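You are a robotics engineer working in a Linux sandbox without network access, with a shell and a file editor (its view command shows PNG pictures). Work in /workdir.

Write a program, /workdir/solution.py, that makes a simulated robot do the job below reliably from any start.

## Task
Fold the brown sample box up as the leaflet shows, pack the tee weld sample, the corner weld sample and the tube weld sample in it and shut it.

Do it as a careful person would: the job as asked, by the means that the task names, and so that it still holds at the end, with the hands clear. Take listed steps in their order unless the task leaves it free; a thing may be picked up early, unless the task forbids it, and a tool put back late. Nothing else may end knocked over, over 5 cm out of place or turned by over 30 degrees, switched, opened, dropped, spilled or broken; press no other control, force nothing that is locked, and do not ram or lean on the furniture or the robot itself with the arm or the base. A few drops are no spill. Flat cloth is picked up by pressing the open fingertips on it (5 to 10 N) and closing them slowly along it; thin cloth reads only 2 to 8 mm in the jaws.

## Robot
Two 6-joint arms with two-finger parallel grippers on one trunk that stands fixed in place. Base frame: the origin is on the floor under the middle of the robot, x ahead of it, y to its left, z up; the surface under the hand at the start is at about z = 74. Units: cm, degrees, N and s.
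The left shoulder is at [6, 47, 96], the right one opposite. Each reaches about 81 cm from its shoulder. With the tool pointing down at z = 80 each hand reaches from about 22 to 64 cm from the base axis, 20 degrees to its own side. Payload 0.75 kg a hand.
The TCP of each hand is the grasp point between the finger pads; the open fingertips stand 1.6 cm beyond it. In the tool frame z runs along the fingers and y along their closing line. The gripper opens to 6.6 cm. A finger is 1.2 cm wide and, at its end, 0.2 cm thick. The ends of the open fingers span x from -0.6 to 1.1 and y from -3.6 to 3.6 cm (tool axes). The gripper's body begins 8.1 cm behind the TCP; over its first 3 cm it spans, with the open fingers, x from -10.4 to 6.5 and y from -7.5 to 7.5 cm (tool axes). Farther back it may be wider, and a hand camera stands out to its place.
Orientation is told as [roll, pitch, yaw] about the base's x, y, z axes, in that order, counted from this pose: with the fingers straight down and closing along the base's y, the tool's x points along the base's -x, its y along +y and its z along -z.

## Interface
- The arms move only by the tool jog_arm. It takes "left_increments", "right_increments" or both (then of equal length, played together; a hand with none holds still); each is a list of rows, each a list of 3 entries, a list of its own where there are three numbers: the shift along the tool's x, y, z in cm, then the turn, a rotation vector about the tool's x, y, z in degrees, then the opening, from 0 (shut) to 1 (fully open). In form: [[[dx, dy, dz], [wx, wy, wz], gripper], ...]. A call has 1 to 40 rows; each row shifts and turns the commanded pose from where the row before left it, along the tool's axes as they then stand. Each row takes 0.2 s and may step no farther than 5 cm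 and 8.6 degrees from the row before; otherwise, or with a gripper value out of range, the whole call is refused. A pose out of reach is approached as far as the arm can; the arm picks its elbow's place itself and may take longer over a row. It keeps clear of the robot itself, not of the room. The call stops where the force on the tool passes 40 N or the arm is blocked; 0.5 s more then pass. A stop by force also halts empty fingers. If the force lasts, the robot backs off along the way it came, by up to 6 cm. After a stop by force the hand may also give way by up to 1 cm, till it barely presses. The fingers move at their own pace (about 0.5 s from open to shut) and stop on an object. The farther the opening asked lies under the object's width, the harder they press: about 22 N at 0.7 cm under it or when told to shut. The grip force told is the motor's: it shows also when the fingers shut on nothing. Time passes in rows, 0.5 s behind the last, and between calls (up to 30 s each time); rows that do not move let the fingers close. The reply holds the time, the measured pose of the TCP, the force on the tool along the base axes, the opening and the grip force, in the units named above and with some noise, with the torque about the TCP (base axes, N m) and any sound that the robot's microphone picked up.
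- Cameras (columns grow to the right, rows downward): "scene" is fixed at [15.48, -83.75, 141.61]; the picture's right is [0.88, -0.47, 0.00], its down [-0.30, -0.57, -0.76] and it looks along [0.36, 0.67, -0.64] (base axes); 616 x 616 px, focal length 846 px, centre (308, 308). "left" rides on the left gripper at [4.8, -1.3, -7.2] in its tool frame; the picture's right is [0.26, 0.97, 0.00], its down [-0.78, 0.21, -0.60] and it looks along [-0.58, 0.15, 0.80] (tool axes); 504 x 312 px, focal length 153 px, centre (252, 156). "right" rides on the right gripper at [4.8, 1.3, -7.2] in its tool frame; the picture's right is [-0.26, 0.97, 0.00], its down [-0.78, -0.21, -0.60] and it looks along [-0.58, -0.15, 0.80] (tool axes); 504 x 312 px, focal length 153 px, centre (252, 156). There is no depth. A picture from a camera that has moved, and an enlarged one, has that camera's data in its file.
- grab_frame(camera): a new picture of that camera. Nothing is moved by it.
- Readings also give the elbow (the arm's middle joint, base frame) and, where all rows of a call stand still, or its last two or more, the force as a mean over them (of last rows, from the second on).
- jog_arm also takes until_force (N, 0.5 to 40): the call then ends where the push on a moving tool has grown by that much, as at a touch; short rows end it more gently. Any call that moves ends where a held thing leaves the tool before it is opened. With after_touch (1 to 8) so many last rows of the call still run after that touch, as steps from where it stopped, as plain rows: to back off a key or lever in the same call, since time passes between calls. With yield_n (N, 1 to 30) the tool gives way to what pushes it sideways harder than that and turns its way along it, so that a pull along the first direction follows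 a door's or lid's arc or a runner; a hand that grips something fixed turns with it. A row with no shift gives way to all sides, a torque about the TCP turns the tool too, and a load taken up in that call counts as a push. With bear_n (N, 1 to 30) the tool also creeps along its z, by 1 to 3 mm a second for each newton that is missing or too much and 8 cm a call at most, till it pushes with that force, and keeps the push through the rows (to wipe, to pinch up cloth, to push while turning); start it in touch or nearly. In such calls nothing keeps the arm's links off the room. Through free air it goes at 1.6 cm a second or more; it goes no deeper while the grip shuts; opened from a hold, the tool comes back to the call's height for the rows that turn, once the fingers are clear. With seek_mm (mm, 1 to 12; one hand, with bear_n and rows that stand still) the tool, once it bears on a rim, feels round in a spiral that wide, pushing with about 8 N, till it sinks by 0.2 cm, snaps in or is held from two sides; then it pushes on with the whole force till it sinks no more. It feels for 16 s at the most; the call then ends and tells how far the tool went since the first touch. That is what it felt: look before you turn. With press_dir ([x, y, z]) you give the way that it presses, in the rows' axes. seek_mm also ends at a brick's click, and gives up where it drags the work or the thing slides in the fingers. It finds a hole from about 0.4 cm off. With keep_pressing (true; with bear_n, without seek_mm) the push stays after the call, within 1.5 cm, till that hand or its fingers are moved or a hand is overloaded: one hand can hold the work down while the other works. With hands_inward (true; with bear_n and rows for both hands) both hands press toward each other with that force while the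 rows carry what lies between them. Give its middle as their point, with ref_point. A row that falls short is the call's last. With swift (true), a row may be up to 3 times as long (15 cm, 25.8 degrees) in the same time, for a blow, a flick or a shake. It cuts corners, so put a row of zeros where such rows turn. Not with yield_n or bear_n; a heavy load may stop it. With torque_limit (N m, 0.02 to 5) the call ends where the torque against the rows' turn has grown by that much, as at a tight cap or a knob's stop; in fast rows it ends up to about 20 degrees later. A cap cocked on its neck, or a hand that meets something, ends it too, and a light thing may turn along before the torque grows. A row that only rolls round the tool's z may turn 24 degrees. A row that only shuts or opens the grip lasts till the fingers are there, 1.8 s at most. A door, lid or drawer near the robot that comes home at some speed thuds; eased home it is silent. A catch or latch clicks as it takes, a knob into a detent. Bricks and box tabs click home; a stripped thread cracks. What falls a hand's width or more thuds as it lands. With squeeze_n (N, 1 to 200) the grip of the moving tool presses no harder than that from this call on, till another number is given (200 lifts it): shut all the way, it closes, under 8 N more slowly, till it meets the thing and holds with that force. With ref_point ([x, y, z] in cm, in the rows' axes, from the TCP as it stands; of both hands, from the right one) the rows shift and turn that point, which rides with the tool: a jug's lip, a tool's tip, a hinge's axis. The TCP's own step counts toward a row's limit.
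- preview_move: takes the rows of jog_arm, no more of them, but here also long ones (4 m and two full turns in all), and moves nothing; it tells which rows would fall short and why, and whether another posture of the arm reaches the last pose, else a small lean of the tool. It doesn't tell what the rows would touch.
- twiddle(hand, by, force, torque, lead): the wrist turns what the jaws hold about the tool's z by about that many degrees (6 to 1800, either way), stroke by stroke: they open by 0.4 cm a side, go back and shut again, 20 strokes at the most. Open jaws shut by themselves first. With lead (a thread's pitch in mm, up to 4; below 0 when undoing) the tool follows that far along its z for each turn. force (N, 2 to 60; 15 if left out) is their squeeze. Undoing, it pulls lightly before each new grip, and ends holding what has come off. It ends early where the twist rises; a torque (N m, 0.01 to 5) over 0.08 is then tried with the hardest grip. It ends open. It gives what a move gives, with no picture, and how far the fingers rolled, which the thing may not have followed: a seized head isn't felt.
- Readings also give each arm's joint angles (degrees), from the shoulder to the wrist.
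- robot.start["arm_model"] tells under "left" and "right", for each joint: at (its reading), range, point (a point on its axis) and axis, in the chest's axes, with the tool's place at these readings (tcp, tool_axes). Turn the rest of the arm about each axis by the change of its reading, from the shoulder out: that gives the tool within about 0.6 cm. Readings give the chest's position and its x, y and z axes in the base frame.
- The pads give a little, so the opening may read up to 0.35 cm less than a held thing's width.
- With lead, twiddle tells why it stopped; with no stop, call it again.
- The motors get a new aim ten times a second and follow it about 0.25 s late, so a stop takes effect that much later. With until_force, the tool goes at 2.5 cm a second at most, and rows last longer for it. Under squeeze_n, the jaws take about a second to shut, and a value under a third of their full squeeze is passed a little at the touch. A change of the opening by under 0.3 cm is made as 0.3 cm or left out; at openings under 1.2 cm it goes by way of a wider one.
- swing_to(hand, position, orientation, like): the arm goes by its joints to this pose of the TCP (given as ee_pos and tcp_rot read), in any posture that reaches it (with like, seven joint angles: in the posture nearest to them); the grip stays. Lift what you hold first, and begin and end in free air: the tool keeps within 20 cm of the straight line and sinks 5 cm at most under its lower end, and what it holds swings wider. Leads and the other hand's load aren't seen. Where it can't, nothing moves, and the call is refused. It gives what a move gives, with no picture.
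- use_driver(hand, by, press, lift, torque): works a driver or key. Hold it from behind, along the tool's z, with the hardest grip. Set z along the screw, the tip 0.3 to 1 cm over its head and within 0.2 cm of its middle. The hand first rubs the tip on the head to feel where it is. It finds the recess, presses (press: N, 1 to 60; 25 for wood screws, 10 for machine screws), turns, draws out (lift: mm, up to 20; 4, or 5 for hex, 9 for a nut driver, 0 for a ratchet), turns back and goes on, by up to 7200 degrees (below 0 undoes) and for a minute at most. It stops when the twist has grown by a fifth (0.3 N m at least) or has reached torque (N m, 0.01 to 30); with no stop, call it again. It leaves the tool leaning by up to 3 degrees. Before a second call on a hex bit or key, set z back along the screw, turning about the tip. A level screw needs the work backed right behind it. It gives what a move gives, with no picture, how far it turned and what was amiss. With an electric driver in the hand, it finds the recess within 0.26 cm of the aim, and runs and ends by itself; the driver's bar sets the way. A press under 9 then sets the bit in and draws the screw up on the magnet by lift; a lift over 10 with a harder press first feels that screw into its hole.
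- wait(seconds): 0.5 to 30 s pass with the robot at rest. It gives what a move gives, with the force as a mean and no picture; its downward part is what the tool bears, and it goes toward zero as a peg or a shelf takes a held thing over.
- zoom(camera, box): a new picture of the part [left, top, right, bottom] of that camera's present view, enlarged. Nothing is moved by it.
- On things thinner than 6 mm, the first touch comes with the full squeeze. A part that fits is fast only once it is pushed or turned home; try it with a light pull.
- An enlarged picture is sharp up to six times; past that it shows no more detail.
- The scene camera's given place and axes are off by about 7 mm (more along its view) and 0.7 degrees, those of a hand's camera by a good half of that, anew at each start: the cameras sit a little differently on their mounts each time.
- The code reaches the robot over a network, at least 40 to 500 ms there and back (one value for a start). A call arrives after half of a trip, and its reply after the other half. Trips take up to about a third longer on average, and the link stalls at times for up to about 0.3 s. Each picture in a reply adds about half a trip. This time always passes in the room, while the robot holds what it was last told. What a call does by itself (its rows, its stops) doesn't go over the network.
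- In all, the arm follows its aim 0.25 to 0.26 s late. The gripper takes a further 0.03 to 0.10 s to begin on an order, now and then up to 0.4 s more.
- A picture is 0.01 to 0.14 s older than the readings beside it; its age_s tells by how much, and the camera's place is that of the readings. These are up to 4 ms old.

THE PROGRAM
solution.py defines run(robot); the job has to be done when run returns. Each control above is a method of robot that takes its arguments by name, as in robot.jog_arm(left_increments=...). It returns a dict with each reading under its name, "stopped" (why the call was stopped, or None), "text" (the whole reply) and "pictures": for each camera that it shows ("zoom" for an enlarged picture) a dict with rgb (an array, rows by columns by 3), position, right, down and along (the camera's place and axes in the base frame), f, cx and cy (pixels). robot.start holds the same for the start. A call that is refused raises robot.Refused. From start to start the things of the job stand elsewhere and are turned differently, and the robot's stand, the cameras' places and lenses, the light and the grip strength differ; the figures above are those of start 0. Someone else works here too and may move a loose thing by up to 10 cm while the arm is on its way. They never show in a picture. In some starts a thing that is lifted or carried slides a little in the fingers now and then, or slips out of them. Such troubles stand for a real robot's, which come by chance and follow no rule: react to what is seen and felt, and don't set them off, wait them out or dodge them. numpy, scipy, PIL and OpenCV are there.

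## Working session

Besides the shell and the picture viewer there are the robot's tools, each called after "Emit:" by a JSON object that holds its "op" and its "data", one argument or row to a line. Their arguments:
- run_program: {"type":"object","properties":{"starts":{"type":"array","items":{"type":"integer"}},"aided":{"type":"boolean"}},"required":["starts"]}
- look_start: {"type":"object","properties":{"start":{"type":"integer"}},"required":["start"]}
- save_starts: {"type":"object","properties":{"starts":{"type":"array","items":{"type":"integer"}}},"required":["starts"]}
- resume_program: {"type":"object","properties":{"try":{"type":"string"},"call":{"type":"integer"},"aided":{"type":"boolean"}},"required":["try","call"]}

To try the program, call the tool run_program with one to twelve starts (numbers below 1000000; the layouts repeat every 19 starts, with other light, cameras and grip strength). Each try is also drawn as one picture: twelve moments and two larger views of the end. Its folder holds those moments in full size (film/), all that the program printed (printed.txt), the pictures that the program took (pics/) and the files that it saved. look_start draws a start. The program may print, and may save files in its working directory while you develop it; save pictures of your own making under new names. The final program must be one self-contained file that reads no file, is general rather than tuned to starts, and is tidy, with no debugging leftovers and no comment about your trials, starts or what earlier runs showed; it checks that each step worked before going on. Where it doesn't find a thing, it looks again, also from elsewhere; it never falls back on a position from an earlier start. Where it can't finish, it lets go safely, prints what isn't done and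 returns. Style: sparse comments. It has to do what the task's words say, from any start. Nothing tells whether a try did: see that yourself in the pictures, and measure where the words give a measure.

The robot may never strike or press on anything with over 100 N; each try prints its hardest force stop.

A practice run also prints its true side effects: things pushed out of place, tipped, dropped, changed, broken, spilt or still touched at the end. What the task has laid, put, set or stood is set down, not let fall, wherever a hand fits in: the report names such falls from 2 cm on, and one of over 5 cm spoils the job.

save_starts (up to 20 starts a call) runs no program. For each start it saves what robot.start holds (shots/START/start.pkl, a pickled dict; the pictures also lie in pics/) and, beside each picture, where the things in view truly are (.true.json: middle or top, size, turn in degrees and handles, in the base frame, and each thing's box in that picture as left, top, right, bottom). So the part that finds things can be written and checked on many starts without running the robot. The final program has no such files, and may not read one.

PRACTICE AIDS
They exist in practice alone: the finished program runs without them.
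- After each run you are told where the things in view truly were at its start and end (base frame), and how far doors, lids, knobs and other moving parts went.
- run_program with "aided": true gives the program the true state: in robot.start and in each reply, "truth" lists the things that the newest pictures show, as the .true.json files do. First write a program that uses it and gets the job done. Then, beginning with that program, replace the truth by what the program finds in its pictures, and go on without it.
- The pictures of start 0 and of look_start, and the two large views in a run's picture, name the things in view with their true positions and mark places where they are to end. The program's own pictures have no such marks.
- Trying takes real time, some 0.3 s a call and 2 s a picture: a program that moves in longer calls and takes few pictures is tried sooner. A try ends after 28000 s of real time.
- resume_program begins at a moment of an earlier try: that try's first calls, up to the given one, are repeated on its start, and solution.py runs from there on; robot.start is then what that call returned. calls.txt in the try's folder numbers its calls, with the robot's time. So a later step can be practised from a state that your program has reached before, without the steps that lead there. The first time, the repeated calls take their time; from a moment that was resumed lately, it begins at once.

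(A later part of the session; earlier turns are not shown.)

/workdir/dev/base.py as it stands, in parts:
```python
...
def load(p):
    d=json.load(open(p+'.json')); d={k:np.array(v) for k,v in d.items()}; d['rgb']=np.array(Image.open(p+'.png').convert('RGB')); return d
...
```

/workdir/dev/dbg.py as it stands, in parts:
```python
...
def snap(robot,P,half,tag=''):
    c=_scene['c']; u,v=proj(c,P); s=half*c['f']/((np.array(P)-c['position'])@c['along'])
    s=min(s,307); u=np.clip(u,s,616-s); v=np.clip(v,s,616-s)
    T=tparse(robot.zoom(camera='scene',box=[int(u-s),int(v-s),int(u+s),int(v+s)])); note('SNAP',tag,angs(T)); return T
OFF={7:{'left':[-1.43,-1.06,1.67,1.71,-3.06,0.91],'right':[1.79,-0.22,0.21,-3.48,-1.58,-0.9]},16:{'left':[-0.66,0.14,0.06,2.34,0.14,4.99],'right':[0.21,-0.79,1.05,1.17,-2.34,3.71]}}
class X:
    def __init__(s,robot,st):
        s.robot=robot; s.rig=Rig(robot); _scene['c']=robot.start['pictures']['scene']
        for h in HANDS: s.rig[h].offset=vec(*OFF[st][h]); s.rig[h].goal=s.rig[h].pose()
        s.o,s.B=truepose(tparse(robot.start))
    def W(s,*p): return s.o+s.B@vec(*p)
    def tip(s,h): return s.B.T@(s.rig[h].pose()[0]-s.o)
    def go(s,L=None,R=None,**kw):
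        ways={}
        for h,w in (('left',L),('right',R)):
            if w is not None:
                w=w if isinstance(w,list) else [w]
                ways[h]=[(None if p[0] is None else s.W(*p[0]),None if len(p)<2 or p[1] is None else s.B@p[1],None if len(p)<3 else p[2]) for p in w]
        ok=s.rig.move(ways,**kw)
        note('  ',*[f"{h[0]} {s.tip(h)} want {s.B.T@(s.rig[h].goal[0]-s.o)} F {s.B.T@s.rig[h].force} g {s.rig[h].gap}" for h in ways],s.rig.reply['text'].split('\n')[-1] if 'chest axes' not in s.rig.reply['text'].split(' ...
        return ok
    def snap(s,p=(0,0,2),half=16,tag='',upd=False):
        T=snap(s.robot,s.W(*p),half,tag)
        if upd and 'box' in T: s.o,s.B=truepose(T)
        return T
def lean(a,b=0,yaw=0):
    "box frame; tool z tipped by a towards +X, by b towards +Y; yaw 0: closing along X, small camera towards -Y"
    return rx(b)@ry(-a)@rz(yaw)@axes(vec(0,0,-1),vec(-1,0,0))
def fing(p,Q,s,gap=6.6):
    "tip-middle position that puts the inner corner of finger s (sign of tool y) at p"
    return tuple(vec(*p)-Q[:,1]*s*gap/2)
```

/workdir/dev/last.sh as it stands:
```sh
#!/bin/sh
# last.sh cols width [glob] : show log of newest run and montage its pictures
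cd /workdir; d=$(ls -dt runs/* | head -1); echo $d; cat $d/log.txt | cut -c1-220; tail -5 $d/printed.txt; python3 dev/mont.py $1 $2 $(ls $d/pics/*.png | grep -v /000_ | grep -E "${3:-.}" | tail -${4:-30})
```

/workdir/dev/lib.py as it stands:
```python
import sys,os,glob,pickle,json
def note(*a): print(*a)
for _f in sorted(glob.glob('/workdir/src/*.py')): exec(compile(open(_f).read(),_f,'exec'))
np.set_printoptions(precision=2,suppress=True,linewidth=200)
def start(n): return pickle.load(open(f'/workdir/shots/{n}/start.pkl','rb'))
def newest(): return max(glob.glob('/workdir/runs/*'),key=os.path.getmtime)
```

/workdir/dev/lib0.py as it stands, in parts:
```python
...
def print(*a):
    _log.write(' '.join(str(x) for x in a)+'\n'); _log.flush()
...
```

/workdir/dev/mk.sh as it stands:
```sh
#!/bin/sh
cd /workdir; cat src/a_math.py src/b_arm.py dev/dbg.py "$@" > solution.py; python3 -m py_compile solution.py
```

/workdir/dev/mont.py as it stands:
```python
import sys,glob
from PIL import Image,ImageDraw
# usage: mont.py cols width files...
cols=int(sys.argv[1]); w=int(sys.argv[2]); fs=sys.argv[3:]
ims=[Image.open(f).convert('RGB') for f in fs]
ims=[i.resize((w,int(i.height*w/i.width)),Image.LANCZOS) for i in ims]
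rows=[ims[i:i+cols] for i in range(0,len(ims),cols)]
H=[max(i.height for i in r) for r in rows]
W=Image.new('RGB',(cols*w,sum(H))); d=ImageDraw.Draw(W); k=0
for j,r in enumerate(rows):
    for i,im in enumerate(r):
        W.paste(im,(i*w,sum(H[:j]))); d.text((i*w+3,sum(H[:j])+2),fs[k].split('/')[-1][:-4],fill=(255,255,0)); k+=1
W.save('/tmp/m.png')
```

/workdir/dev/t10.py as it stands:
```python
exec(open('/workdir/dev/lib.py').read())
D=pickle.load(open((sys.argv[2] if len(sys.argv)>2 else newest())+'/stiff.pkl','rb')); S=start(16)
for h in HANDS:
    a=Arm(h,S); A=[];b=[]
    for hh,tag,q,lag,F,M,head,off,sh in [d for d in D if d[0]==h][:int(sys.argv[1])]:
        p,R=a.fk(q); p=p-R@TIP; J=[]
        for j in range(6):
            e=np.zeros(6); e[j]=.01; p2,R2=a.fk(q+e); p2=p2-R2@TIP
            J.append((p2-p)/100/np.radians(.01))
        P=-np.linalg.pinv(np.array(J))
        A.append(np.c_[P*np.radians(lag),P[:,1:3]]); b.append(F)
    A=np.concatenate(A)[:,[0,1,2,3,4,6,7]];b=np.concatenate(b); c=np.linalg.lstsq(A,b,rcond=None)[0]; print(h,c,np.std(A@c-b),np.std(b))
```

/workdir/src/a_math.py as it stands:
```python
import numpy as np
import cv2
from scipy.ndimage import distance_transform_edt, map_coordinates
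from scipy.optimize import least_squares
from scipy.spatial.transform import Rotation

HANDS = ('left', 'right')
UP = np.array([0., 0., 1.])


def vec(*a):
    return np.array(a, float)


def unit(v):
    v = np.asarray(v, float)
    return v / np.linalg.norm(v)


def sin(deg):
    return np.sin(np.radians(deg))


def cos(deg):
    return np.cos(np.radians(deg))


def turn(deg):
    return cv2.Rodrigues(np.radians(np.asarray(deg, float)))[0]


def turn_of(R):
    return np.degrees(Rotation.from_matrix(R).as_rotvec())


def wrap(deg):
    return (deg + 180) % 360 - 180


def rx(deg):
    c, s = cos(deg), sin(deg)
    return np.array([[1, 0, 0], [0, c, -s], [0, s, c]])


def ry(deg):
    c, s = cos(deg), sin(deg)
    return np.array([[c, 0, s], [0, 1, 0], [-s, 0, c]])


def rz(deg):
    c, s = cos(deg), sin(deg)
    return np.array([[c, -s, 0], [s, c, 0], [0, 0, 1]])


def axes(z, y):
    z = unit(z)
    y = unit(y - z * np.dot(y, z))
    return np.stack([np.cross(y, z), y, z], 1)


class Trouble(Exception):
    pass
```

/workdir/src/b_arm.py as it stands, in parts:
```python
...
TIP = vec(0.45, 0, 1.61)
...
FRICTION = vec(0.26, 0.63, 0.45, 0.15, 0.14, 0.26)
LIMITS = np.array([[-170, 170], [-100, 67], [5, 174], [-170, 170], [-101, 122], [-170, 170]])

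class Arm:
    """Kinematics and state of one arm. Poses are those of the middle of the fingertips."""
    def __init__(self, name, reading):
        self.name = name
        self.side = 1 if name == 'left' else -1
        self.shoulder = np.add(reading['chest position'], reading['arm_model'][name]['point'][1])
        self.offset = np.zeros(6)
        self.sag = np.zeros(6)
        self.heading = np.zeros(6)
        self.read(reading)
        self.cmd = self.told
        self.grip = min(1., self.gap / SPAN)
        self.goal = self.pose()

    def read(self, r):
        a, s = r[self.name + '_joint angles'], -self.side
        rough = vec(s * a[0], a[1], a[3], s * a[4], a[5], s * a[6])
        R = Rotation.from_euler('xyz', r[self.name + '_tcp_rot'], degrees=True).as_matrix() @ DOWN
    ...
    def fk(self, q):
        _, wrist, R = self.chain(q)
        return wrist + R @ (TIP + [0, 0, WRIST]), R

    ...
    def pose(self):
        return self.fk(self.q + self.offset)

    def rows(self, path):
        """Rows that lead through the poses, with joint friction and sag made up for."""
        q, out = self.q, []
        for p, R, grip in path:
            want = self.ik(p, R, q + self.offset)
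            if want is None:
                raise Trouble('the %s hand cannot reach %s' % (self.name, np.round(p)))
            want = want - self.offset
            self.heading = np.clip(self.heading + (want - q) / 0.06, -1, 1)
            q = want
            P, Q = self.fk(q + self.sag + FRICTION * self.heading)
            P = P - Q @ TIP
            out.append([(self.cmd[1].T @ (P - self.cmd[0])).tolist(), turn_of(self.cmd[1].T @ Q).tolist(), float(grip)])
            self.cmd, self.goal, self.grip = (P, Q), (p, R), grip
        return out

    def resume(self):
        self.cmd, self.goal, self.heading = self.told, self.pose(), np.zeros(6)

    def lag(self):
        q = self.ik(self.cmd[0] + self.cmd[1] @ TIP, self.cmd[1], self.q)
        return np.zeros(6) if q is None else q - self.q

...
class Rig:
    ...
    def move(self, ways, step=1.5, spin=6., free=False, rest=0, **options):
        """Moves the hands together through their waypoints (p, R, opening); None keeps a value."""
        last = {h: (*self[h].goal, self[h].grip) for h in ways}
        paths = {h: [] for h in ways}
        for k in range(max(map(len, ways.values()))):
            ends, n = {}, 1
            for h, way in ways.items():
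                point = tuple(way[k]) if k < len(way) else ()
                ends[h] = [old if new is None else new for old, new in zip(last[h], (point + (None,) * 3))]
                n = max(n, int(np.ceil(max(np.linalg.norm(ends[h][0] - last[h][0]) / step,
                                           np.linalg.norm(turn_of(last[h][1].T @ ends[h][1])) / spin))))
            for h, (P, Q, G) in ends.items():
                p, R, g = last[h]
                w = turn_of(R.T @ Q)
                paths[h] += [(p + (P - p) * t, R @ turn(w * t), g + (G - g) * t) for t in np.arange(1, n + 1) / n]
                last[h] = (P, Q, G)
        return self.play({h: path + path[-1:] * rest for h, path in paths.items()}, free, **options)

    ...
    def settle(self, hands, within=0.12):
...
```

Emit:
{"op": "run_program", "data": {
  "starts": [16]
}}

```text
start 16: the program crashed; ended at 0 s after 0 calls; force stops 0; side effects: none; picture: runs/015_start16/film.png
truly, at the start (base frame, cm): brown sample box middle [34.3, 2.6, 74.1], turned -97.0 degrees; tee weld sample middle [59.3, 14.1, 75.0], turned 152.0 degrees; brown sample box inside top [34.4, 2.6, 74.3], turned -97.0 degrees; corner weld sample middle [28.6, 19.8, 75.0], turned -7.0 degrees; tube weld sample middle [36.2, -28.5, 75.0], turned 78.0 degrees; brown sample box right side middle [33.0, -8.4, 74.1], turned to 0.0 degrees (shut 90.0, open 0.0); brown sample box right back ear middle [40.5, -9.3, 74.1], turned to 0.0 degrees (shut 90.0, open 0.0); brown sample box right front ear middle [25.3, -7.5, 74.1], turned to -0.0 degrees (shut 90.0, open 0.0); brown sample box right lid wing middle [48.0, -9.2, 74.1], turned to 0.0 degrees (shut 90.0, open 0.0); brown sample box back wall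 middle [41.8, 1.7, 74.1], turned to -0.0 degrees (shut 90.0, open 0.0); brown sample box front wall middle [26.7, 3.5, 74.1], turned to -0.0 degrees (shut 90.0, open 0.0); brown sample box wall top middle [24.4, 3.7, 74.1], turned to -0.0 degrees (shut 90.0, open 0.0); brown sample box inner wall middle [22.2, 4.0, 74.1], turned to -0.0 degrees (shut 90.0, open 0.0); brown sample box lid middle [48.9, 0.9, 74.1], turned to -0.0 degrees (shut 90.0, open 0.0); brown sample box left front ear middle [27.8, 14.5, 74.1], turned to -0.0 degrees (shut 90.0, open 0.0); brown sample box left side middle [35.5, 13.6, 74.1], turned to 0.0 degrees (shut 90.0, open 0.0)
truly, at the end (base frame, cm): brown sample box middle [34.3, 2.6, 74.1], turned -97.0 degrees; tee weld sample middle [59.3, 14.1, 75.0], turned 152.0 degrees; brown sample box inside top [34.4, 2.6, 74.3], turned -97.0 degrees; corner weld sample middle [28.6, 19.8, 75.0], turned -7.0 degrees; tube weld sample middle [36.2, -28.5, 75.0], turned 78.0 degrees; brown sample box right side middle [33.0, -8.4, 74.1], turned to 0.0 degrees (shut 90.0, open 0.0); brown sample box right back ear middle [40.5, -9.3, 74.1], turned to 0.0 degrees (shut 90.0, open 0.0); brown sample box right front ear middle [25.3, -7.5, 74.1], turned to -0.0 degrees (shut 90.0, open 0.0); brown sample box right lid wing middle [48.0, -9.2, 74.1], turned to 0.0 degrees (shut 90.0, open 0.0); brown sample box back wall middle [41.8, 1.7, 74.1], turned to -0.0 degrees (shut 90.0, open 0.0); brown sample box front wall middle [26.7, 3.5, 74.1], turned to -0.0 degrees (shut 90.0, open 0.0); brown sample box wall top middle [24.4, 3.7, 74.1], turned to -0.0 degrees (shut 90.0, open 0.0); brown sample box inner wall middle [22.2, 4.0, 74.1], turned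 to -0.0 degrees (shut 90.0, open 0.0); brown sample box lid middle [48.9, 0.9, 74.1], turned to -0.0 degrees (shut 90.0, open 0.0); brown sample box left front ear middle [27.8, 14.5, 74.1], turned to -0.0 degrees (shut 90.0, open 0.0); brown sample box left side middle [35.5, 13.6, 74.1], turned to 0.0 degrees (shut 90.0, open 0.0)
truly, parts that move: brown sample box right side turns from 90 (shut) to 0 (open) degrees: 0 at the start, 0 to 0 on the way, 0 at the end; brown sample box right back ear turns from 90 (shut) to 0 (open) degrees: 0 at the start, 0 to 0 on the way, 0 at the end; brown sample box right front ear turns from 90 (shut) to 0 (open) degrees: -0 at the start, -0 to -0 on the way, -0 at the end; brown sample box right lid wing turns from 90 (shut) to 0 (open) degrees: 0 at the start, 0 to 0 on the way, 0 at the end; brown sample box back wall turns from 90 (shut) to 0 (open) degrees: -0 at the start, -0 to -0 on the way, -0 at the end; brown sample box front wall turns from 90 (shut) to 0 (open) degrees: -0 at the start, -0 to -0 on the way, -0 at the end; brown sample box wall top turns from 90 (shut) to 0 (open) degrees: -0 at the start, -0 to -0 on the way, -0 at the end; brown sample box inner wall turns from 90 (shut) to 0 (open) degrees: -0 at the start, -0 to -0 on the way, -0 at the end
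Traceback (most recent call last):
  File "solution.py", line 283, in run
    x=X(robot,16); rng=np.random.default_rng(0); D=[]
  File "solution.py", line 260, in __init__
    s.o,s.B=truepose(tparse(robot.start))
            ~~~~~~~~^^^^^^^^^^^^^^^^^^^^^
  File "solution.py", line 248, in truepose
    w=np.angle(((b-b.mean())*np.conj(a-a.mean())).sum()) if len(A)>1 else np.radians(T['box']['yaw']); o=b.mean()-a.mean()*np.exp(1j*w)
                                                                                     ~^^^^^^^
KeyError: 'box'
```

```bash
cd /workdir && python3 dev/t10.py 100; L=runs/$(ls -t runs|head -1)/log.txt; head -40 $L | grep -v '^   l'| cut -c1-200 | tail -22; tail -18 $L | cut -c1-170; python3 - <<'EOF'
exec(open('/workdir/dev/lib.py').read())
D=pickle.load(open(newest()+'/stiff.pkl','rb'))
for h in HANDS:
    L=np.array([d[3] for d in D if d[0]==h and d[1]=='free']);H=np.array([d[6] for d in D if d[0]==h and d[1]=='free'])
    for s in (1,-1): print(h,s,[(L[s*H[:,j]>.99,j].mean().round(2),L[s*H[:,j]>.99,j].std().round(2)) for j in range(6)])
EOF
```

```text
Traceback (most recent call last):
  File "/workdir/dev/t10.py", line 2, in <module>
    D=pickle.load(open((sys.argv[2] if len(sys.argv)>2 else newest())+'/stiff.pkl','rb')); S=start(16)
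                  ~~~~^^^^^^^^^^^^^^^^^^^^^^^^^^^^^^^^^^^^^^^^^^^^^^^^^^^^^^^^^^^^^^^^^^
FileNotFoundError: [Errno 2] No such file or directory: '/workdir/runs/015_start16/stiff.pkl'
Traceback (most recent call last):
  File "<stdin>", line 2, in <module>
FileNotFoundError: [Errno 2] No such file or directory: '/workdir/runs/015_start16/stiff.pkl'
```

Emit:
{"op": "run_program", "data": {
  "starts": [16],
  "aided": true
}}

```text
start 16: the program ran to its end; ended at 69 s after 40 calls; force stops 3, the hardest at 49 N; side effects: none; picture: runs/016_start16/film.png
truly, at the start (base frame, cm): brown sample box middle [34.3, 2.6, 74.1], turned -97.0 degrees; tee weld sample middle [59.3, 14.1, 75.0], turned 152.0 degrees; brown sample box inside top [34.4, 2.6, 74.3], turned -97.0 degrees; corner weld sample middle [28.6, 19.8, 75.0], turned -7.0 degrees; tube weld sample middle [36.2, -28.5, 75.0], turned 78.0 degrees; brown sample box right side middle [33.0, -8.4, 74.1], turned to 0.0 degrees (shut 90.0, open 0.0); brown sample box right back ear middle [40.5, -9.3, 74.1], turned to 0.0 degrees (shut 90.0, open 0.0); brown sample box right front ear middle [25.3, -7.5, 74.1], turned to -0.0 degrees (shut 90.0, open 0.0); brown sample box right lid wing middle [48.0, -9.2, 74.1], turned to 0.0 degrees (shut 90.0, open 0.0); brown sample box back wall middle [41.8, 1.7, 74.1], turned to -0.0 degrees (shut 90.0, open 0.0); brown sample box front wall middle [26.7, 3.5, 74.1], turned to -0.0 degrees (shut 90.0, open 0.0); brown sample box wall top middle [24.4, 3.7, 74.1], turned to -0.0 degrees (shut 90.0, open 0.0); brown sample box inner wall middle [22.2, 4.0, 74.1], turned to -0.0 degrees (shut 90.0, open 0.0); brown sample box lid middle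 [48.9, 0.9, 74.1], turned to -0.0 degrees (shut 90.0, open 0.0); brown sample box left front ear middle [27.8, 14.5, 74.1], turned to -0.0 degrees (shut 90.0, open 0.0); brown sample box left side middle [35.5, 13.6, 74.1], turned to 0.0 degrees (shut 90.0, open 0.0)
truly, at the end (base frame, cm): brown sample box middle [34.3, 2.6, 74.1], turned -97.0 degrees; tee weld sample middle [59.3, 14.1, 75.0], turned 152.0 degrees; brown sample box inside top [34.4, 2.6, 74.3], turned -97.0 degrees; corner weld sample middle [28.6, 19.8, 75.0], turned -7.0 degrees; tube weld sample middle [36.2, -28.5, 75.0], turned 78.0 degrees; brown sample box left back ear middle [43.0, 12.7, 74.1], turned to 0.0 degrees (shut 90.0, open 0.0); brown sample box right back ear middle [40.5, -9.3, 74.1], turned to 0.0 degrees (shut 90.0, open 0.0); brown sample box right side middle [33.0, -8.4, 74.1], turned to 0.0 degrees (shut 90.0, open 0.0); brown sample box left side middle [35.5, 13.6, 74.1], turned to 0.0 degrees (shut 90.0, open 0.0); brown sample box left lid wing middle [50.3, 10.9, 74.1], turned to 0.0 degrees (shut 90.0, open 0.0); brown sample box right lid wing middle [48.0, -9.2, 74.1], turned to 0.0 degrees (shut 90.0, open 0.0); brown sample box right front ear middle [25.3, -7.5, 74.1], turned to -0.0 degrees (shut 90.0, open 0.0); brown sample box left front ear middle [27.8, 14.5, 74.1], turned to -0.0 degrees (shut 90.0, open 0.0); brown sample box back wall middle [41.8, 1.7, 74.1], turned to -0.0 degrees (shut 90.0, open 0.0); brown sample box lid middle [48.9, 0.9, 74.1], turned to -0.0 degrees (shut 90.0, open 0.0); brown sample box front wall middle [26.7, 3.5, 74.1], turned to -0.0 degrees (shut 90.0, open 0.0)
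truly, parts that move: brown sample box right side turns from 90 (shut) to 0 (open) degrees: 0 at the start, 0 to 0 on the way, 0 at the end; brown sample box right back ear turns from 90 (shut) to 0 (open) degrees: 0 at the start, 0 to 0 on the way, 0 at the end; brown sample box right front ear turns from 90 (shut) to 0 (open) degrees: -0 at the start, -0 to -0 on the way, -0 at the end; brown sample box right lid wing turns from 90 (shut) to 0 (open) degrees: 0 at the start, 0 to 0 on the way, 0 at the end; brown sample box back wall turns from 90 (shut) to 0 (open) degrees: -0 at the start, -0 to -0 on the way, -0 at the end; brown sample box front wall turns from 90 (shut) to 0 (open) degrees: -0 at the start, -0 to -0 on the way, -0 at the end; brown sample box wall top turns from 90 (shut) to 0 (open) degrees: -0 at the start, -0 to -0 on the way, -0 at the end; brown sample box inner wall turns from 90 (shut) to 0 (open) degrees: -0 at the start, -0 to -0 on the way, -0 at the end
```

```bash
cd /workdir && python3 dev/t10.py 100; L=runs/$(ls -t runs|head -1)/log.txt; head -40 $L | grep -v '^   l'| cut -c1-200 | tail -8; tail -18 $L | cut -c1-170; python3 - <<'EOF'
exec(open('/workdir/dev/lib.py').read())
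D=pickle.load(open(newest()+'/stiff.pkl','rb'))
for h in HANDS:
    L=np.array([d[3] for d in D if d[0]==h and d[1]=='free']);H=np.array([d[6] for d in D if d[0]==h and d[1]=='free'])
    for s in (1,-1): print(h,s,np.array([(L[s*H[:,j]>.99,j].mean(),L[s*H[:,j]>.99,j].std()) for j in range(6)]).T.tolist().__repr__() and np.array([(L[s*H[:,j]>.99,j].mean(),L[s*H[:,j]>.99,j].std()) for j in range(6)]).T.ravel())
EOF
```

```text
left [ 86.83 149.52 252.54  -1.61 249.85   1.71   1.06] 2.5251736383826957 7.3298292329060555
right [136.44 155.63 249.51 157.75 237.46   2.02   0.93] 2.377753425949558 8.926515129697949
right_wrist_force: [6.6, 8.9, -1.5]
right_ft_torque: [-0.1, 0.06, -0.06]
right_finger_gap: 6.61
right_grip_force: 0.1
right_joint angles: [47.2, 14.3, 0.0, 104.5, 14.5, 50.0, 41.0]
right_elbow: [14.91, -37.3, 123.62]
chest position: [0.02, -0.0, 96.0]
chest axes: [[1.0, 0.0, 0.0], [0.0, 1.0, 0.0], [0.0, 0.0, 1.0]] [-0.25 -1.62  0.09  0.28 -0.36 -0.28]
stopped: stopped in row 2 (right hand): the force on the tool passed its limit at 49 N (the readings are from after the stop); the commanded pose is now the measured one
   l [-16.15   0.98  -0.  ] want [-16.15   0.98  -0.  ] F [-1.17 -0.34  2.  ] g 0.0 r [16.05  0.93  0.39] want [16.05  0.93  0.39] F [-2.01  0.87  1.5 ] g 0.0 stopped in 
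   l [-16.14   1.02  -0.03] want [-15.7   1.   -0.5] F [-13.2  -17.33  23.6 ] g 0.0 r [16.3   0.88  0.15] want [16.3  1.  -0.5] F [ 4.22 -3.44 18.3 ] g 0.0 stops so far: 
stopped: stopped in row 4 (right hand): the force on the tool passed its limit at 40 N (the readings are from after the stop); the commanded pose is now the measured one
   l [-16.16   0.99  -0.01] want [-16.16   0.99  -0.01] F [ 0.04 -1.2   1.4 ] g 0.0 r [16.23  0.83  0.19] want [16.23  0.83  0.19] F [1.23 0.65 4.5 ] g 0.03 stopped in ro
stopped: stopped in row 4 (right hand): the force on the tool passed its limit at 40 N (the readings are from after the stop); the commanded pose is now the measured one
   l [-16.16   0.99  -0.  ] want [-16.16   0.99  -0.  ] F [-0.38  0.66  3.8 ] g 0.0 r [16.23  0.84  0.19] want [16.23  0.84  0.19] F [2.11 0.04 4.7 ] g 0.03 stopped in ro
   l [-16.16   1.02  -0.03] want [-16.    0.6  -0.5] F [-3.27  2.14 15.  ] g 0.0 r [16.14  0.94  0.12] want [16.   0.6 -0.5] F [17.48 -9.26 25.4 ] g 0.0 stops so far: 3, 
   l [-15.99   1.04   1.79] want [-16.   1.   2.] F [-0.15 -1.33 -5.9 ] g 0.0 r [15.96  1.07  1.92] want [16.  1.  2.] F [ 1.32 -1.86 -6.6 ] g 0.0 stops so far: 3, the ha
   l [-16.17   5.     1.9 ] want [-16.   5.   2.] F [-1.11 -6.97  5.1 ] g 0.0 r [16.12  5.    1.91] want [16.  5.  2.] F [-0.84 -0.6   4.1 ] g 0.0 stops so far: 3, the ha
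   l [-16.03   5.05   0.39] want [-16.    5.    0.5] F [-2.43 -7.73  5.2 ] g 0.0 r [16.02  5.03  0.33] want [16.   5.   0.5] F [ 3.91 -5.08  5.4 ] g 0.0 stops so far: 3, 
   l [-15.99   5.08  -0.02] want [-16.    5.   -0.2] F [-5.09 -8.24 10.4 ] g 0.0 r [16.    5.1   0.16] want [16.   5.  -0.2] F [ 8.87 -7.93 14.3 ] g 0.0 stops so far: 3, 
   l [-16.     5.11  -0.05] want [-16.    5.   -0.5] F [ -6.68 -11.04  15.1 ] g 0.0 r [15.99  5.13  0.13] want [16.   5.  -0.5] F [17.03 -9.71 24.3 ] g 0.0 stops so far: 
   l [-15.99   5.09  -0.04] want [-15.7   5.   -0.5] F [-11.22 -17.    18.7 ] g 0.0 r [16.    5.12  0.14] want [16.3  5.  -0.5] F [ 5.94 -2.64 18.4 ] g 0.0 stops so far: 
   l [-16.01   5.1   -0.04] want [-16.3   5.   -0.5] F [0.37 3.77 3.9 ] g 0.0 r [15.98  5.12  0.14] want [15.7  5.  -0.5] F [ 20.65 -14.02  24.2 ] g 0.0 stops so far: 3, 
   l [-16.     5.11  -0.06] want [-16.    5.4  -0.5] F [-11.63 -19.56  20.8 ] g 0.0 r [15.96  5.15  0.14] want [16.   5.4 -0.5] F [ 17.82 -13.95  22.3 ] g 0.0 stops so fa
   l [-15.98   5.07  -0.02] want [-16.    4.6  -0.5] F [-1.26  5.69  1.4 ] g 0.0 r [15.98  5.12  0.17] want [16.   4.6 -0.5] F [2.31 3.49 4.1 ] g 0.0 stops so far: 3, the
   l [-16.03   5.05   1.74] want [-16.   5.   2.] F [-0.49  0.75 -5.3 ] g 0.0 r [16.03  4.98  1.96] want [16.  5.  2.] F [-3.22  3.45 -7.5 ] g 0.0 stops so far: 3, the ha
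left 1 [ 0.27 -0.24 -0.03  0.04  0.21  0.46  0.12  0.31  0.27  0.25  0.24  0.46]
left -1 [-0.28 -1.43 -0.84 -0.33 -0.16 -0.29  0.17  0.34  0.32  0.35  0.35  0.23]
right 1 [ 0.16 -0.32  0.04  0.47  0.2   0.03  0.12  0.32  0.23  0.54  0.22  0.39]
right -1 [-0.24 -1.41 -0.82  0.08 -0.08 -0.51  0.08  0.4   0.25  0.3   0.28  0.51]
```

```bash
cd /workdir && cat > dev/e8.py <<'EOF'
def run(robot):
    x=X(robot,16)
    x.go(L=((-1,0,6),lean(35),0),R=((11,0,8),lean(-8),1),free=True,step=3)
    x.go(L=((-1,0,2),),free=True); x.go(L=((-1,0,-0.4),),step=.5)
    beta=8
    Q=lean(-beta); F=lambda X_,z,gap=6.6,g=None: (fing((X_,0,z),Q,-1,gap),Q,gap/6.6 if g is None else g)
    x.snap((12,0,1),5,'start',upd=True); h=0.2*sin(beta)
    x.go(R=[F(13.5,5),F(13.5,1.5)],free=True); x.rig.settle(['right'])
    x.go(R=F(13.5,h-0.15),step=.3)
    x.snap((12,0,1),5,'down')
    x.go(R=(None,None,0),rest=8,squeeze_n=8); note(x.rig.reply['right_grip_force'])
    x.snap((12,0,1),5,'push')
    for aa in ((5,10,20),(30,45)):
        x.go(R=[F(9.8+3.9*cos(a),0.05+3.9*sin(a),6.6,0) for a in aa],step=.3); note(x.rig.reply['right_grip_force'])
        T=x.snap((11,0,2),5,aa)
    x.go(R=((9.15+2*cos(82),0,2*sin(82)),Q,0),step=.3,rest=5)
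    T=x.snap((11,0,2),5,'pinch')
    if T['right side']['now']<30: return
    for a in (82,95,110,120):
        P=((9.15+2*cos(a),0,.15+2*sin(a)),lean(a-90))
        x.go(R=P+(0,),step=.3,spin=3,rest=3,squeeze_n=200); x.snap((10,0,2),6,a)
        x.go(R=(None,None,.8),rest=3); x.snap((10,0,2),6,'open')
        robot.wait(seconds=10); x.snap((10,0,2),6,'10 s')
    x.go(R=((9,0,9),)); x.snap()
EOF
dev/mk.sh dev/e8.py
```

```text
(no output)
```

Emit:
{"op": "run_program", "data": {
  "starts": [16],
  "aided": true
}}

```text
start 16: the program ran to its end; ended at 21 s after 18 calls; force stops 0; side effects: lab box is still touched; picture: runs/017_start16/film.png
truly, at the start (base frame, cm): brown sample box middle [34.3, 2.6, 74.1], turned -97.0 degrees; tee weld sample middle [59.3, 14.1, 75.0], turned 152.0 degrees; brown sample box inside top [34.4, 2.6, 74.3], turned -97.0 degrees; corner weld sample middle [28.6, 19.8, 75.0], turned -7.0 degrees; tube weld sample middle [36.2, -28.5, 75.0], turned 78.0 degrees; brown sample box right side middle [33.0, -8.4, 74.1], turned to 0.0 degrees (shut 90.0, open 0.0); brown sample box right back ear middle [40.5, -9.3, 74.1], turned to 0.0 degrees (shut 90.0, open 0.0); brown sample box right front ear middle [25.3, -7.5, 74.1], turned to -0.0 degrees (shut 90.0, open 0.0); brown sample box right lid wing middle [48.0, -9.2, 74.1], turned to 0.0 degrees (shut 90.0, open 0.0); brown sample box back wall middle [41.8, 1.7, 74.1], turned to -0.0 degrees (shut 90.0, open 0.0); brown sample box front wall middle [26.7, 3.5, 74.1], turned to -0.0 degrees (shut 90.0, open 0.0); brown sample box wall top middle [24.4, 3.7, 74.1], turned to -0.0 degrees (shut 90.0, open 0.0); brown sample box inner wall middle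 [22.2, 4.0, 74.1], turned to -0.0 degrees (shut 90.0, open 0.0); brown sample box lid middle [48.9, 0.9, 74.1], turned to -0.0 degrees (shut 90.0, open 0.0); brown sample box left front ear middle [27.8, 14.5, 74.1], turned to -0.0 degrees (shut 90.0, open 0.0); brown sample box left side middle [35.5, 13.6, 74.1], turned to 0.0 degrees (shut 90.0, open 0.0)
truly, at the end (base frame, cm): brown sample box middle [35.0, 2.6, 74.1], turned -96.0 degrees; tee weld sample middle [59.3, 14.1, 75.0], turned 152.0 degrees; brown sample box inside top [35.2, 2.6, 74.3], turned -96.0 degrees; corner weld sample middle [28.6, 19.8, 75.0], turned -7.0 degrees; tube weld sample middle [36.2, -28.5, 75.0], turned 78.0 degrees; brown sample box right side middle [33.8, -8.4, 74.2], turned to 0.3 degrees (shut 90.0, open 0.0); brown sample box back wall middle [42.6, 1.8, 74.2], turned to 0.2 degrees (shut 90.0, open 0.0); brown sample box right back ear middle [41.3, -9.2, 74.2], turned to 0.1 degrees (shut 90.0, open 0.0); brown sample box right front ear middle [26.1, -7.6, 74.2], turned to 0.0 degrees (shut 90.0, open 0.0); brown sample box front wall middle [27.4, 3.5, 74.1], turned to -0.0 degrees (shut 90.0, open 0.0); brown sample box left side middle [36.2, 13.7, 74.2], turned to 0.1 degrees (shut 90.0, open 0.0); brown sample box wall top middle [25.2, 3.7, 74.2], turned to -0.0 degrees (shut 90.0, open 0.0); brown sample box left back ear middle [43.7, 12.8, 74.2], turned to 0.3 degrees (shut 90.0, open 0.0); brown sample box left front ear middle [28.5, 14.5, 74.2], turned to 0.0 degrees (shut 90.0, open 0.0); brown sample box inner wall middle [22.9, 4.0, 74.2], turned to -0.0 degrees (shut 90.0, open 0.0); brown sample box lid middle [49.7, 1.0, 74.2], turned to -0.1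 degrees (shut 90.0, open 0.0)
truly, parts that move: brown sample box right side turns from 90 (shut) to 0 (open) degrees: 0 at the start, 0 to 8.7 on the way, 0.3 at the end; brown sample box right back ear turns from 90 (shut) to 0 (open) degrees: 0 at the start, 0 to 0.1 on the way, 0.1 at the end; brown sample box right front ear turns from 90 (shut) to 0 (open) degrees: -0 at the start, -0 to -0 on the way, 0 at the end; brown sample box right lid wing turns from 90 (shut) to 0 (open) degrees: 0 at the start, 0 to 0 on the way, 0 at the end; brown sample box back wall turns from 90 (shut) to 0 (open) degrees: -0 at the start, -0 to 0.2 on the way, 0.2 at the end; brown sample box front wall turns from 90 (shut) to 0 (open) degrees: -0 at the start, -0 to -0 on the way, -0 at the end; brown sample box wall top turns from 90 (shut) to 0 (open) degrees: -0 at the start, -0 to -0 on the way, -0 at the end; brown sample box inner wall turns from 90 (shut) to 0 (open) degrees: -0 at the start, -0 to -0 on the way, -0 at the end
```

```bash
cd /workdir && dev/last.sh 5 300 . 10
```

```text
runs/017_start16
   l [-1.24 -0.07  6.1 ] want [-1. -0.  6.] F [-5.96 -7.63  2.5 ] g 0.0 r [11.03  0.09  7.82] want [11. -0.  8.] F [-0.73  1.12  3.3 ] g 6.61 
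   l [-1.   -0.01  1.7 ] want [-1. -0.  2.] F [-5.26 -6.75  4.8 ] g 0.0 
   l [-0.66  0.45  0.31] want [-1.  -0.  -0.4] F [-6.98 -8.46 12.7 ] g 0.0 
SNAP start  box=[34.5, 2.3, 74.1] yaw -96.0 tilt 0
   r [10.24 -0.14  1.93] want [10.23 -0.    1.96] F [-0.83  1.11  3.3 ] g 6.61 
   r [10.24  0.05  0.58] want [10.23 -0.    0.34] F [ 7.85 -3.55  7.3 ] g 6.61 
SNAP down  box=[34.6, 2.2, 74.1] yaw -96.0 tilt 0
   r [11.01  0.06  0.41] want [10.23 -0.    0.34] F [ 7.08 -1.22 13.8 ] g 4.93 
4.8
SNAP push  box=[34.6, 2.2, 74.1] yaw -96.0 tilt 0
   r [11.4   0.21  0.85] want [10.2  -0.    1.84] F [ 7.66  0.76 -9.1 ] g 3.08 
3.9
SNAP (5, 10, 20) rs=9 box=[34.7, 2.3, 74.1] yaw -96.0 tilt 0
   r [9.37 0.07 3.02] want [ 9.29 -0.    3.27] F [ 0.66 -0.53 -5.4 ] g 0.0 
19.4
SNAP (30, 45)  box=[35.0, 2.6, 74.1] yaw -96.0 tilt 0
   r [9.42 0.05 1.92] want [9.43 0.   1.98] F [-1.17  0.57  3.7 ] g 0.0 
SNAP pinch  box=[35.0, 2.6, 74.1] yaw -96.0 tilt 0
```

View /tmp/m.png

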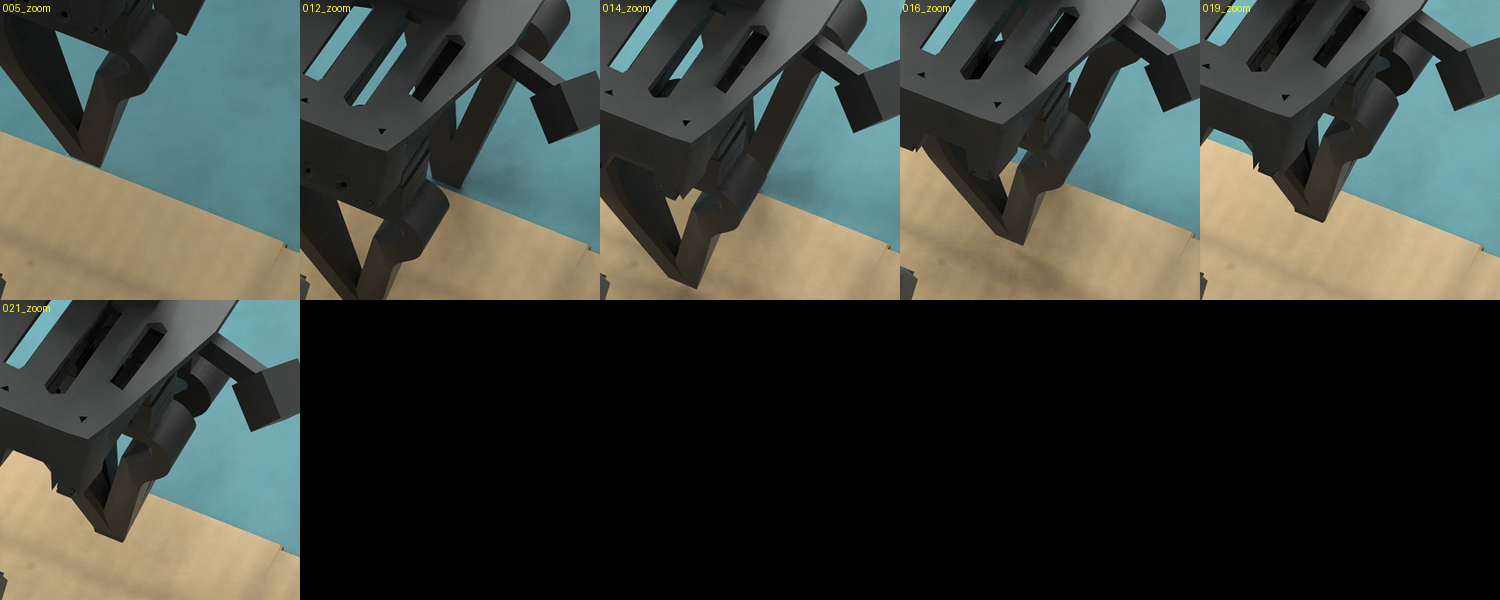

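```bash
cd /workdir && cat > dev/t10.py <<'EOF'
exec(open('/workdir/dev/lib.py').read())
D=pickle.load(open('runs/016_start16/stiff.pkl','rb')); S=start(16)
def jac(a,q):
    p,R=a.fk(q); p=p-R@TIP; J=[]
    for j in range(6):
        e=np.zeros(6); e[j]=.01; p2,R2=a.fk(q+e); p2=p2-R2@TIP
        J.append(np.r_[(p2-p)/100,np.radians(turn_of(R2@R.T))]/np.radians(.01))
    return np.array(J)
A=[];b=[]
for h in HANDS:
    a=Arm(h,S); d=[d for d in D if d[0]==h]
    for u,v in zip(d[:-1],d[1:]):
        if u[1]==v[1]=='table' and np.abs(u[2]-v[2]).max()<1.2:
            J=jac(a,v[2]); dl=v[3]-u[3]; dw=np.r_[v[4]-u[4],v[5]-u[5]]
            print(h[0],'dlag',dl,'dtau',-J@dw,'dM',dw[3:])
            A.append(-np.linalg.pinv(J[:,:3])*np.radians(dl)); b.append(dw[:3])
A=np.concatenate(A)[:,:5];b=np.concatenate(b); c=np.linalg.lstsq(A,b,rcond=None)[0]; print(c,np.std(A@c-b),np.std(b))
EOF
python3 dev/t10.py
```

```text
l dlag [ 0.68 -0.87  0.64 -0.16  0.49  0.25] dtau [ 0.5  -6.47 -0.21  0.01  1.53  0.04] dM [-0.11 -0.01  0.06]
l dlag [-1.01  1.48 -0.9  -0.46 -0.89  0.18] dtau [-0.08  4.89 -4.17 -0.82 -3.05 -0.09] dM [ 0.13 -0.07 -0.07]
l dlag [ 1.01 -1.48  0.9   0.46  0.89 -0.18] dtau [ 0.65 -5.09  4.03  0.86  3.    0.07] dM [-0.08 -0.09  0.13]
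l dlag [-0.1   0.35 -0.08 -0.09 -0.28  0.16] dtau [ 0.08  1.4  -0.31 -0.07 -0.69 -0.  ] dM [ 0.01  0.04 -0.04]
l dlag [-0.45  0.03 -0.13 -0.17 -0.36 -0.8 ] dtau [-0.39  0.18 -2.02 -0.57 -0.78  0.02] dM [-0.06  0.02  0.01]
l dlag [ 1.28 -1.06  1.29  0.68  0.54  0.67] dtau [-0.3  -1.9   6.08  1.75  3.    0.05] dM [-0.15  0.13 -0.04]
l dlag [-0.85  1.1  -1.57 -0.19 -0.51 -0.44] dtau [ 0.75  2.36 -6.6  -1.87 -3.55 -0.09] dM [ 0.13 -0.19  0.04]
r dlag [-0.64 -1.39  0.99 -0.94  1.14  0.53] dtau [-1.57 -8.72  3.14 -0.58  2.31  0.  ] dM [0.21 0.08 0.04]
r dlag [ 0.68  0.36 -0.07  0.34 -0.61  0.18] dtau [ 1.42  2.94 -0.65  0.33 -0.41  0.11] dM [-0.15  0.07  0.2 ]
r dlag [-0.69 -0.15  1.06 -0.99  0.12  0.27] dtau [-0.48  0.13  4.05 -0.99  0.34  0.01] dM [ 0.2  -0.08 -0.05]
r dlag [-1.01 -0.14  0.13 -0.   -0.03 -0.19] dtau [-0.58 -0.46  0.34 -0.08  0.32  0.  ] dM [-0.3  -0.19 -0.18]
[ 34.86 229.09 188.14 248.5  266.57] 2.527939445855603 13.70451521848684
```

```bash
cd /workdir && python3 - <<'EOF'
s=open('src/b_arm.py').read()
s=s.replace("LIMITS =","STIFFNESS = vec(43, 265, 227, 10, 37, 10.4)\nLIMITS =",1)
s=s.replace("""        self.goal = self.pose()

    def read""","""        self.goal = self.pose()
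        self.push = np.zeros(3)
        self.bend = np.zeros(6)

    def read""")
s=s.replace("""    def rows(self, path):
        \"\"\"Rows that lead through the poses, with joint friction and sag made up for.\"\"\"
        q, out = self.q, []
        for p, R, grip in path:
""","""    def give(self, q, push):
        \"\"\"How far the joints yield when the fingertips push with this force.\"\"\"
        p = self.fk(q)[0]
        J = np.array([self.fk(q + 0.01 * e)[0] - p for e in np.eye(6)]) / np.radians(0.01) / 100
        return np.degrees(J @ push / STIFFNESS)

    def rows(self, path):
        \"\"\"Rows that lead through the poses, with joint friction and sag made up for.\"\"\"
        q, out = self.q, []
        for p, R, grip, push in path:
""")
s=s.replace("""            want = want - self.offset
            self.heading = np.clip(self.heading + (want - q) / 0.06, -1, 1)
            q = want
            P, Q = self.fk(q + self.sag + FRICTION * self.heading)
""","""            bend = self.give(want, push) if push.any() else np.zeros(6)
            want = want - self.offset
            self.heading = np.clip(self.heading + (want - q + bend - self.bend) / 0.06, -1, 1)
            q, self.bend, self.push = want, bend, push
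            P, Q = self.fk(q + bend + self.sag + FRICTION * self.heading)
""")
s=s.replace("""self.told, self.pose(), np.zeros(6)
""","""self.told, self.pose(), np.zeros(6)
        self.push, self.bend = np.zeros(3), np.zeros(6)
""")
s=s.replace("(p, R, opening);","(p, R, opening, push);")
s=s.replace("last = {h: (*self[h].goal, self[h].grip) for h in ways}","last = {h: (*self[h].goal, self[h].grip, self[h].push) for h in ways}")
s=s.replace("(point + (None,) * 3)","(point + (None,) * 4)")
s=s.replace("""np.linalg.norm(turn_of(last[h][1].T @ ends[h][1])) / spin))))""","""np.linalg.norm(turn_of(last[h][1].T @ ends[h][1])) / spin,
                                           np.linalg.norm(ends[h][3] - last[h][3]) / 3))))""")
s=s.replace("""            for h, (P, Q, G) in ends.items():
                p, R, g = last[h]""","""            for h, (P, Q, G, F) in ends.items():
                p, R, g, f = last[h]""")
s=s.replace("g + (G - g) * t) for t in np.arange(1, n + 1) / n]","g + (G - g) * t, f + (F - f) * t)\n                             for t in np.arange(1, n + 1) / n]")
s=s.replace("last[h] = (P, Q, G)","last[h] = (P, Q, G, F)")
open('src/b_arm.py','w').write(s)
s=open('dev/dbg.py').read()
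s=s.replace("None if len(p)<3 else p[2]) for p in w]","None if len(p)<3 else p[2],None if len(p)<4 or p[3] is None else s.B@vec(*p[3])) for p in w]")
s=s.replace("""g {s.rig[h].gap}" for h in ways],s.rig.reply['text'].split('\\n')[-1] if 'chest axes' not in s.rig.reply['text'].split('\\n')[-1] else '')""","""g {s.rig[h].gap}"+(f" lag {s.rig[h].lag()-s.rig[h].sag}" if s.lags else '') for h in ways])""")
s=s.replace("class X:\n","class X:\n    lags=False\n")
open('dev/dbg.py','w').write(s)
EOF
cat > dev/e8.py <<'EOF'
def run(robot):
    x=X(robot,16); x.lags=True
    x.go(L=((1,0,6),lean(35),0),R=((12,0,8),lean(-8),1),free=True,step=3)
    x.go(L=((1,0,2),),free=True); x.go(L=((1,0,.3),),step=.5); x.go(L=(None,None,None,(0,0,-6)));x.go(L=(None,None,None,(0,0,-12)))
    beta=8
    Q=lean(-beta); F=lambda X_,z,f=(0,0,0): (fing((X_,0,z),Q,-1),Q,1,f)
    x.snap((12,0,1),5,'start',upd=True); h=0.2*sin(beta)
    x.go(R=[F(13.4,5),F(13.4,1.5)],free=True); x.rig.settle(['right'])
    x.go(R=F(13.4,h+.08),step=.3)
    x.go(R=F(13.05,h+.08),step=.3)
    x.go(R=F(13.05,h+.08,(-4,0,0)))
    x.go(R=F(13.05,h+.08,(-8,0,0)))
    x.snap((12,0,1),5,'push')
    for a in (3,6,9,12,16,20,30,45,60):
        x.go(R=F(9.15+3.9*cos(a),h+.08+3.9*sin(a),(-8*cos(a),0,-8*sin(a)+1)),step=.3)
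        T=x.snap((11,0,2),5,a)
        if a>10 and T['right side']['now']<3: break
    x.go(R=((11,0,9),None,None,(0,0,0))); x.snap()
EOF
dev/mk.sh dev/e8.py
```

```text
(no output)
```

Emit:
{"op": "run_program", "data": {
  "starts": [16],
  "aided": true
}}

```text
start 16: the program ran to its end; ended at 27 s after 33 calls; force stops 0; side effects: lab box is still touched; picture: runs/018_start16/film.png
truly, at the start (base frame, cm): brown sample box middle [34.3, 2.6, 74.1], turned -97.0 degrees; tee weld sample middle [59.3, 14.1, 75.0], turned 152.0 degrees; brown sample box inside top [34.4, 2.6, 74.3], turned -97.0 degrees; corner weld sample middle [28.6, 19.8, 75.0], turned -7.0 degrees; tube weld sample middle [36.2, -28.5, 75.0], turned 78.0 degrees; brown sample box right side middle [33.0, -8.4, 74.1], turned to 0.0 degrees (shut 90.0, open 0.0); brown sample box right back ear middle [40.5, -9.3, 74.1], turned to 0.0 degrees (shut 90.0, open 0.0); brown sample box right front ear middle [25.3, -7.5, 74.1], turned to -0.0 degrees (shut 90.0, open 0.0); brown sample box right lid wing middle [48.0, -9.2, 74.1], turned to 0.0 degrees (shut 90.0, open 0.0); brown sample box back wall middle [41.8, 1.7, 74.1], turned to -0.0 degrees (shut 90.0, open 0.0); brown sample box front wall middle [26.7, 3.5, 74.1], turned to -0.0 degrees (shut 90.0, open 0.0); brown sample box wall top middle [24.4, 3.7, 74.1], turned to -0.0 degrees (shut 90.0, open 0.0); brown sample box inner wall middle [22.2, 4.0, 74.1], turned to -0.0 degrees (shut 90.0, open 0.0); brown sample box lid middle [48.9, 0.9, 74.1], turned to -0.0 degrees (shut 90.0, open 0.0); brown sample box left front ear middle [27.8, 14.5, 74.1], turned to -0.0 degrees (shut 90.0, open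 0.0); brown sample box left side middle [35.5, 13.6, 74.1], turned to 0.0 degrees (shut 90.0, open 0.0)
truly, at the end (base frame, cm): brown sample box middle [34.3, 3.2, 74.1], turned -98.0 degrees; tee weld sample middle [59.3, 14.1, 75.0], turned 152.0 degrees; brown sample box inside top [34.5, 3.2, 74.3], turned -98.0 degrees; corner weld sample middle [28.6, 19.8, 75.0], turned -7.0 degrees; tube weld sample middle [36.2, -28.5, 75.0], turned 78.0 degrees; brown sample box back wall middle [41.9, 2.2, 74.1], turned to 0.1 degrees (shut 90.0, open 0.0); brown sample box front wall middle [26.8, 4.2, 74.2], turned to 0.1 degrees (shut 90.0, open 0.0); brown sample box right side middle [32.9, -7.8, 74.2], turned to 1.2 degrees (shut 90.0, open 0.0); brown sample box wall top middle [24.5, 4.5, 74.2], turned to -0.0 degrees (shut 90.0, open 0.0); brown sample box left side middle [35.8, 14.2, 74.1], turned to 0.1 degrees (shut 90.0, open 0.0); brown sample box right back ear middle [40.4, -8.8, 74.2], turned to 0.1 degrees (shut 90.0, open 0.0); brown sample box inner wall middle [22.3, 4.8, 74.2], turned to -0.0 degrees (shut 90.0, open 0.0); brown sample box right front ear middle [25.2, -6.8, 74.2], turned to 0.1 degrees (shut 90.0, open 0.0); brown sample box left back ear middle [43.3, 13.2, 74.2], turned to 0.1 degrees (shut 90.0, open 0.0); brown sample box left front ear middle [28.1, 15.2, 74.2], turned to 0.1 degrees (shut 90.0, open 0.0); brown sample box lid middle [48.9, 1.2, 74.2], turned to -0.1 degrees (shut 90.0, open 0.0)
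truly, parts that move: brown sample box right side turns from 90 (shut) to 0 (open) degrees: 0 at the start, 0 to 16.6 on the way, 1.2 at the end; brown sample box right back ear turns from 90 (shut) to 0 (open) degrees: 0 at the start, 0 to 0.1 on the way, 0.1 at the end; brown sample box right front ear turns from 90 (shut) to 0 (open) degrees: -0 at the start, -0 to 0.1 on the way, 0.1 at the end; brown sample box right lid wing turns from 90 (shut) to 0 (open) degrees: 0 at the start, 0 to 0 on the way, 0 at the end; brown sample box back wall turns from 90 (shut) to 0 (open) degrees: -0 at the start, -0 to 0.1 on the way, 0.1 at the end; brown sample box front wall turns from 90 (shut) to 0 (open) degrees: -0 at the start, -0 to 0.1 on the way, 0.1 at the end; brown sample box wall top turns from 90 (shut) to 0 (open) degrees: -0 at the start, -0 to -0 on the way, -0 at the end; brown sample box inner wall turns from 90 (shut) to 0 (open) degrees: -0 at the start, -0 to -0 on the way, -0 at the end
```

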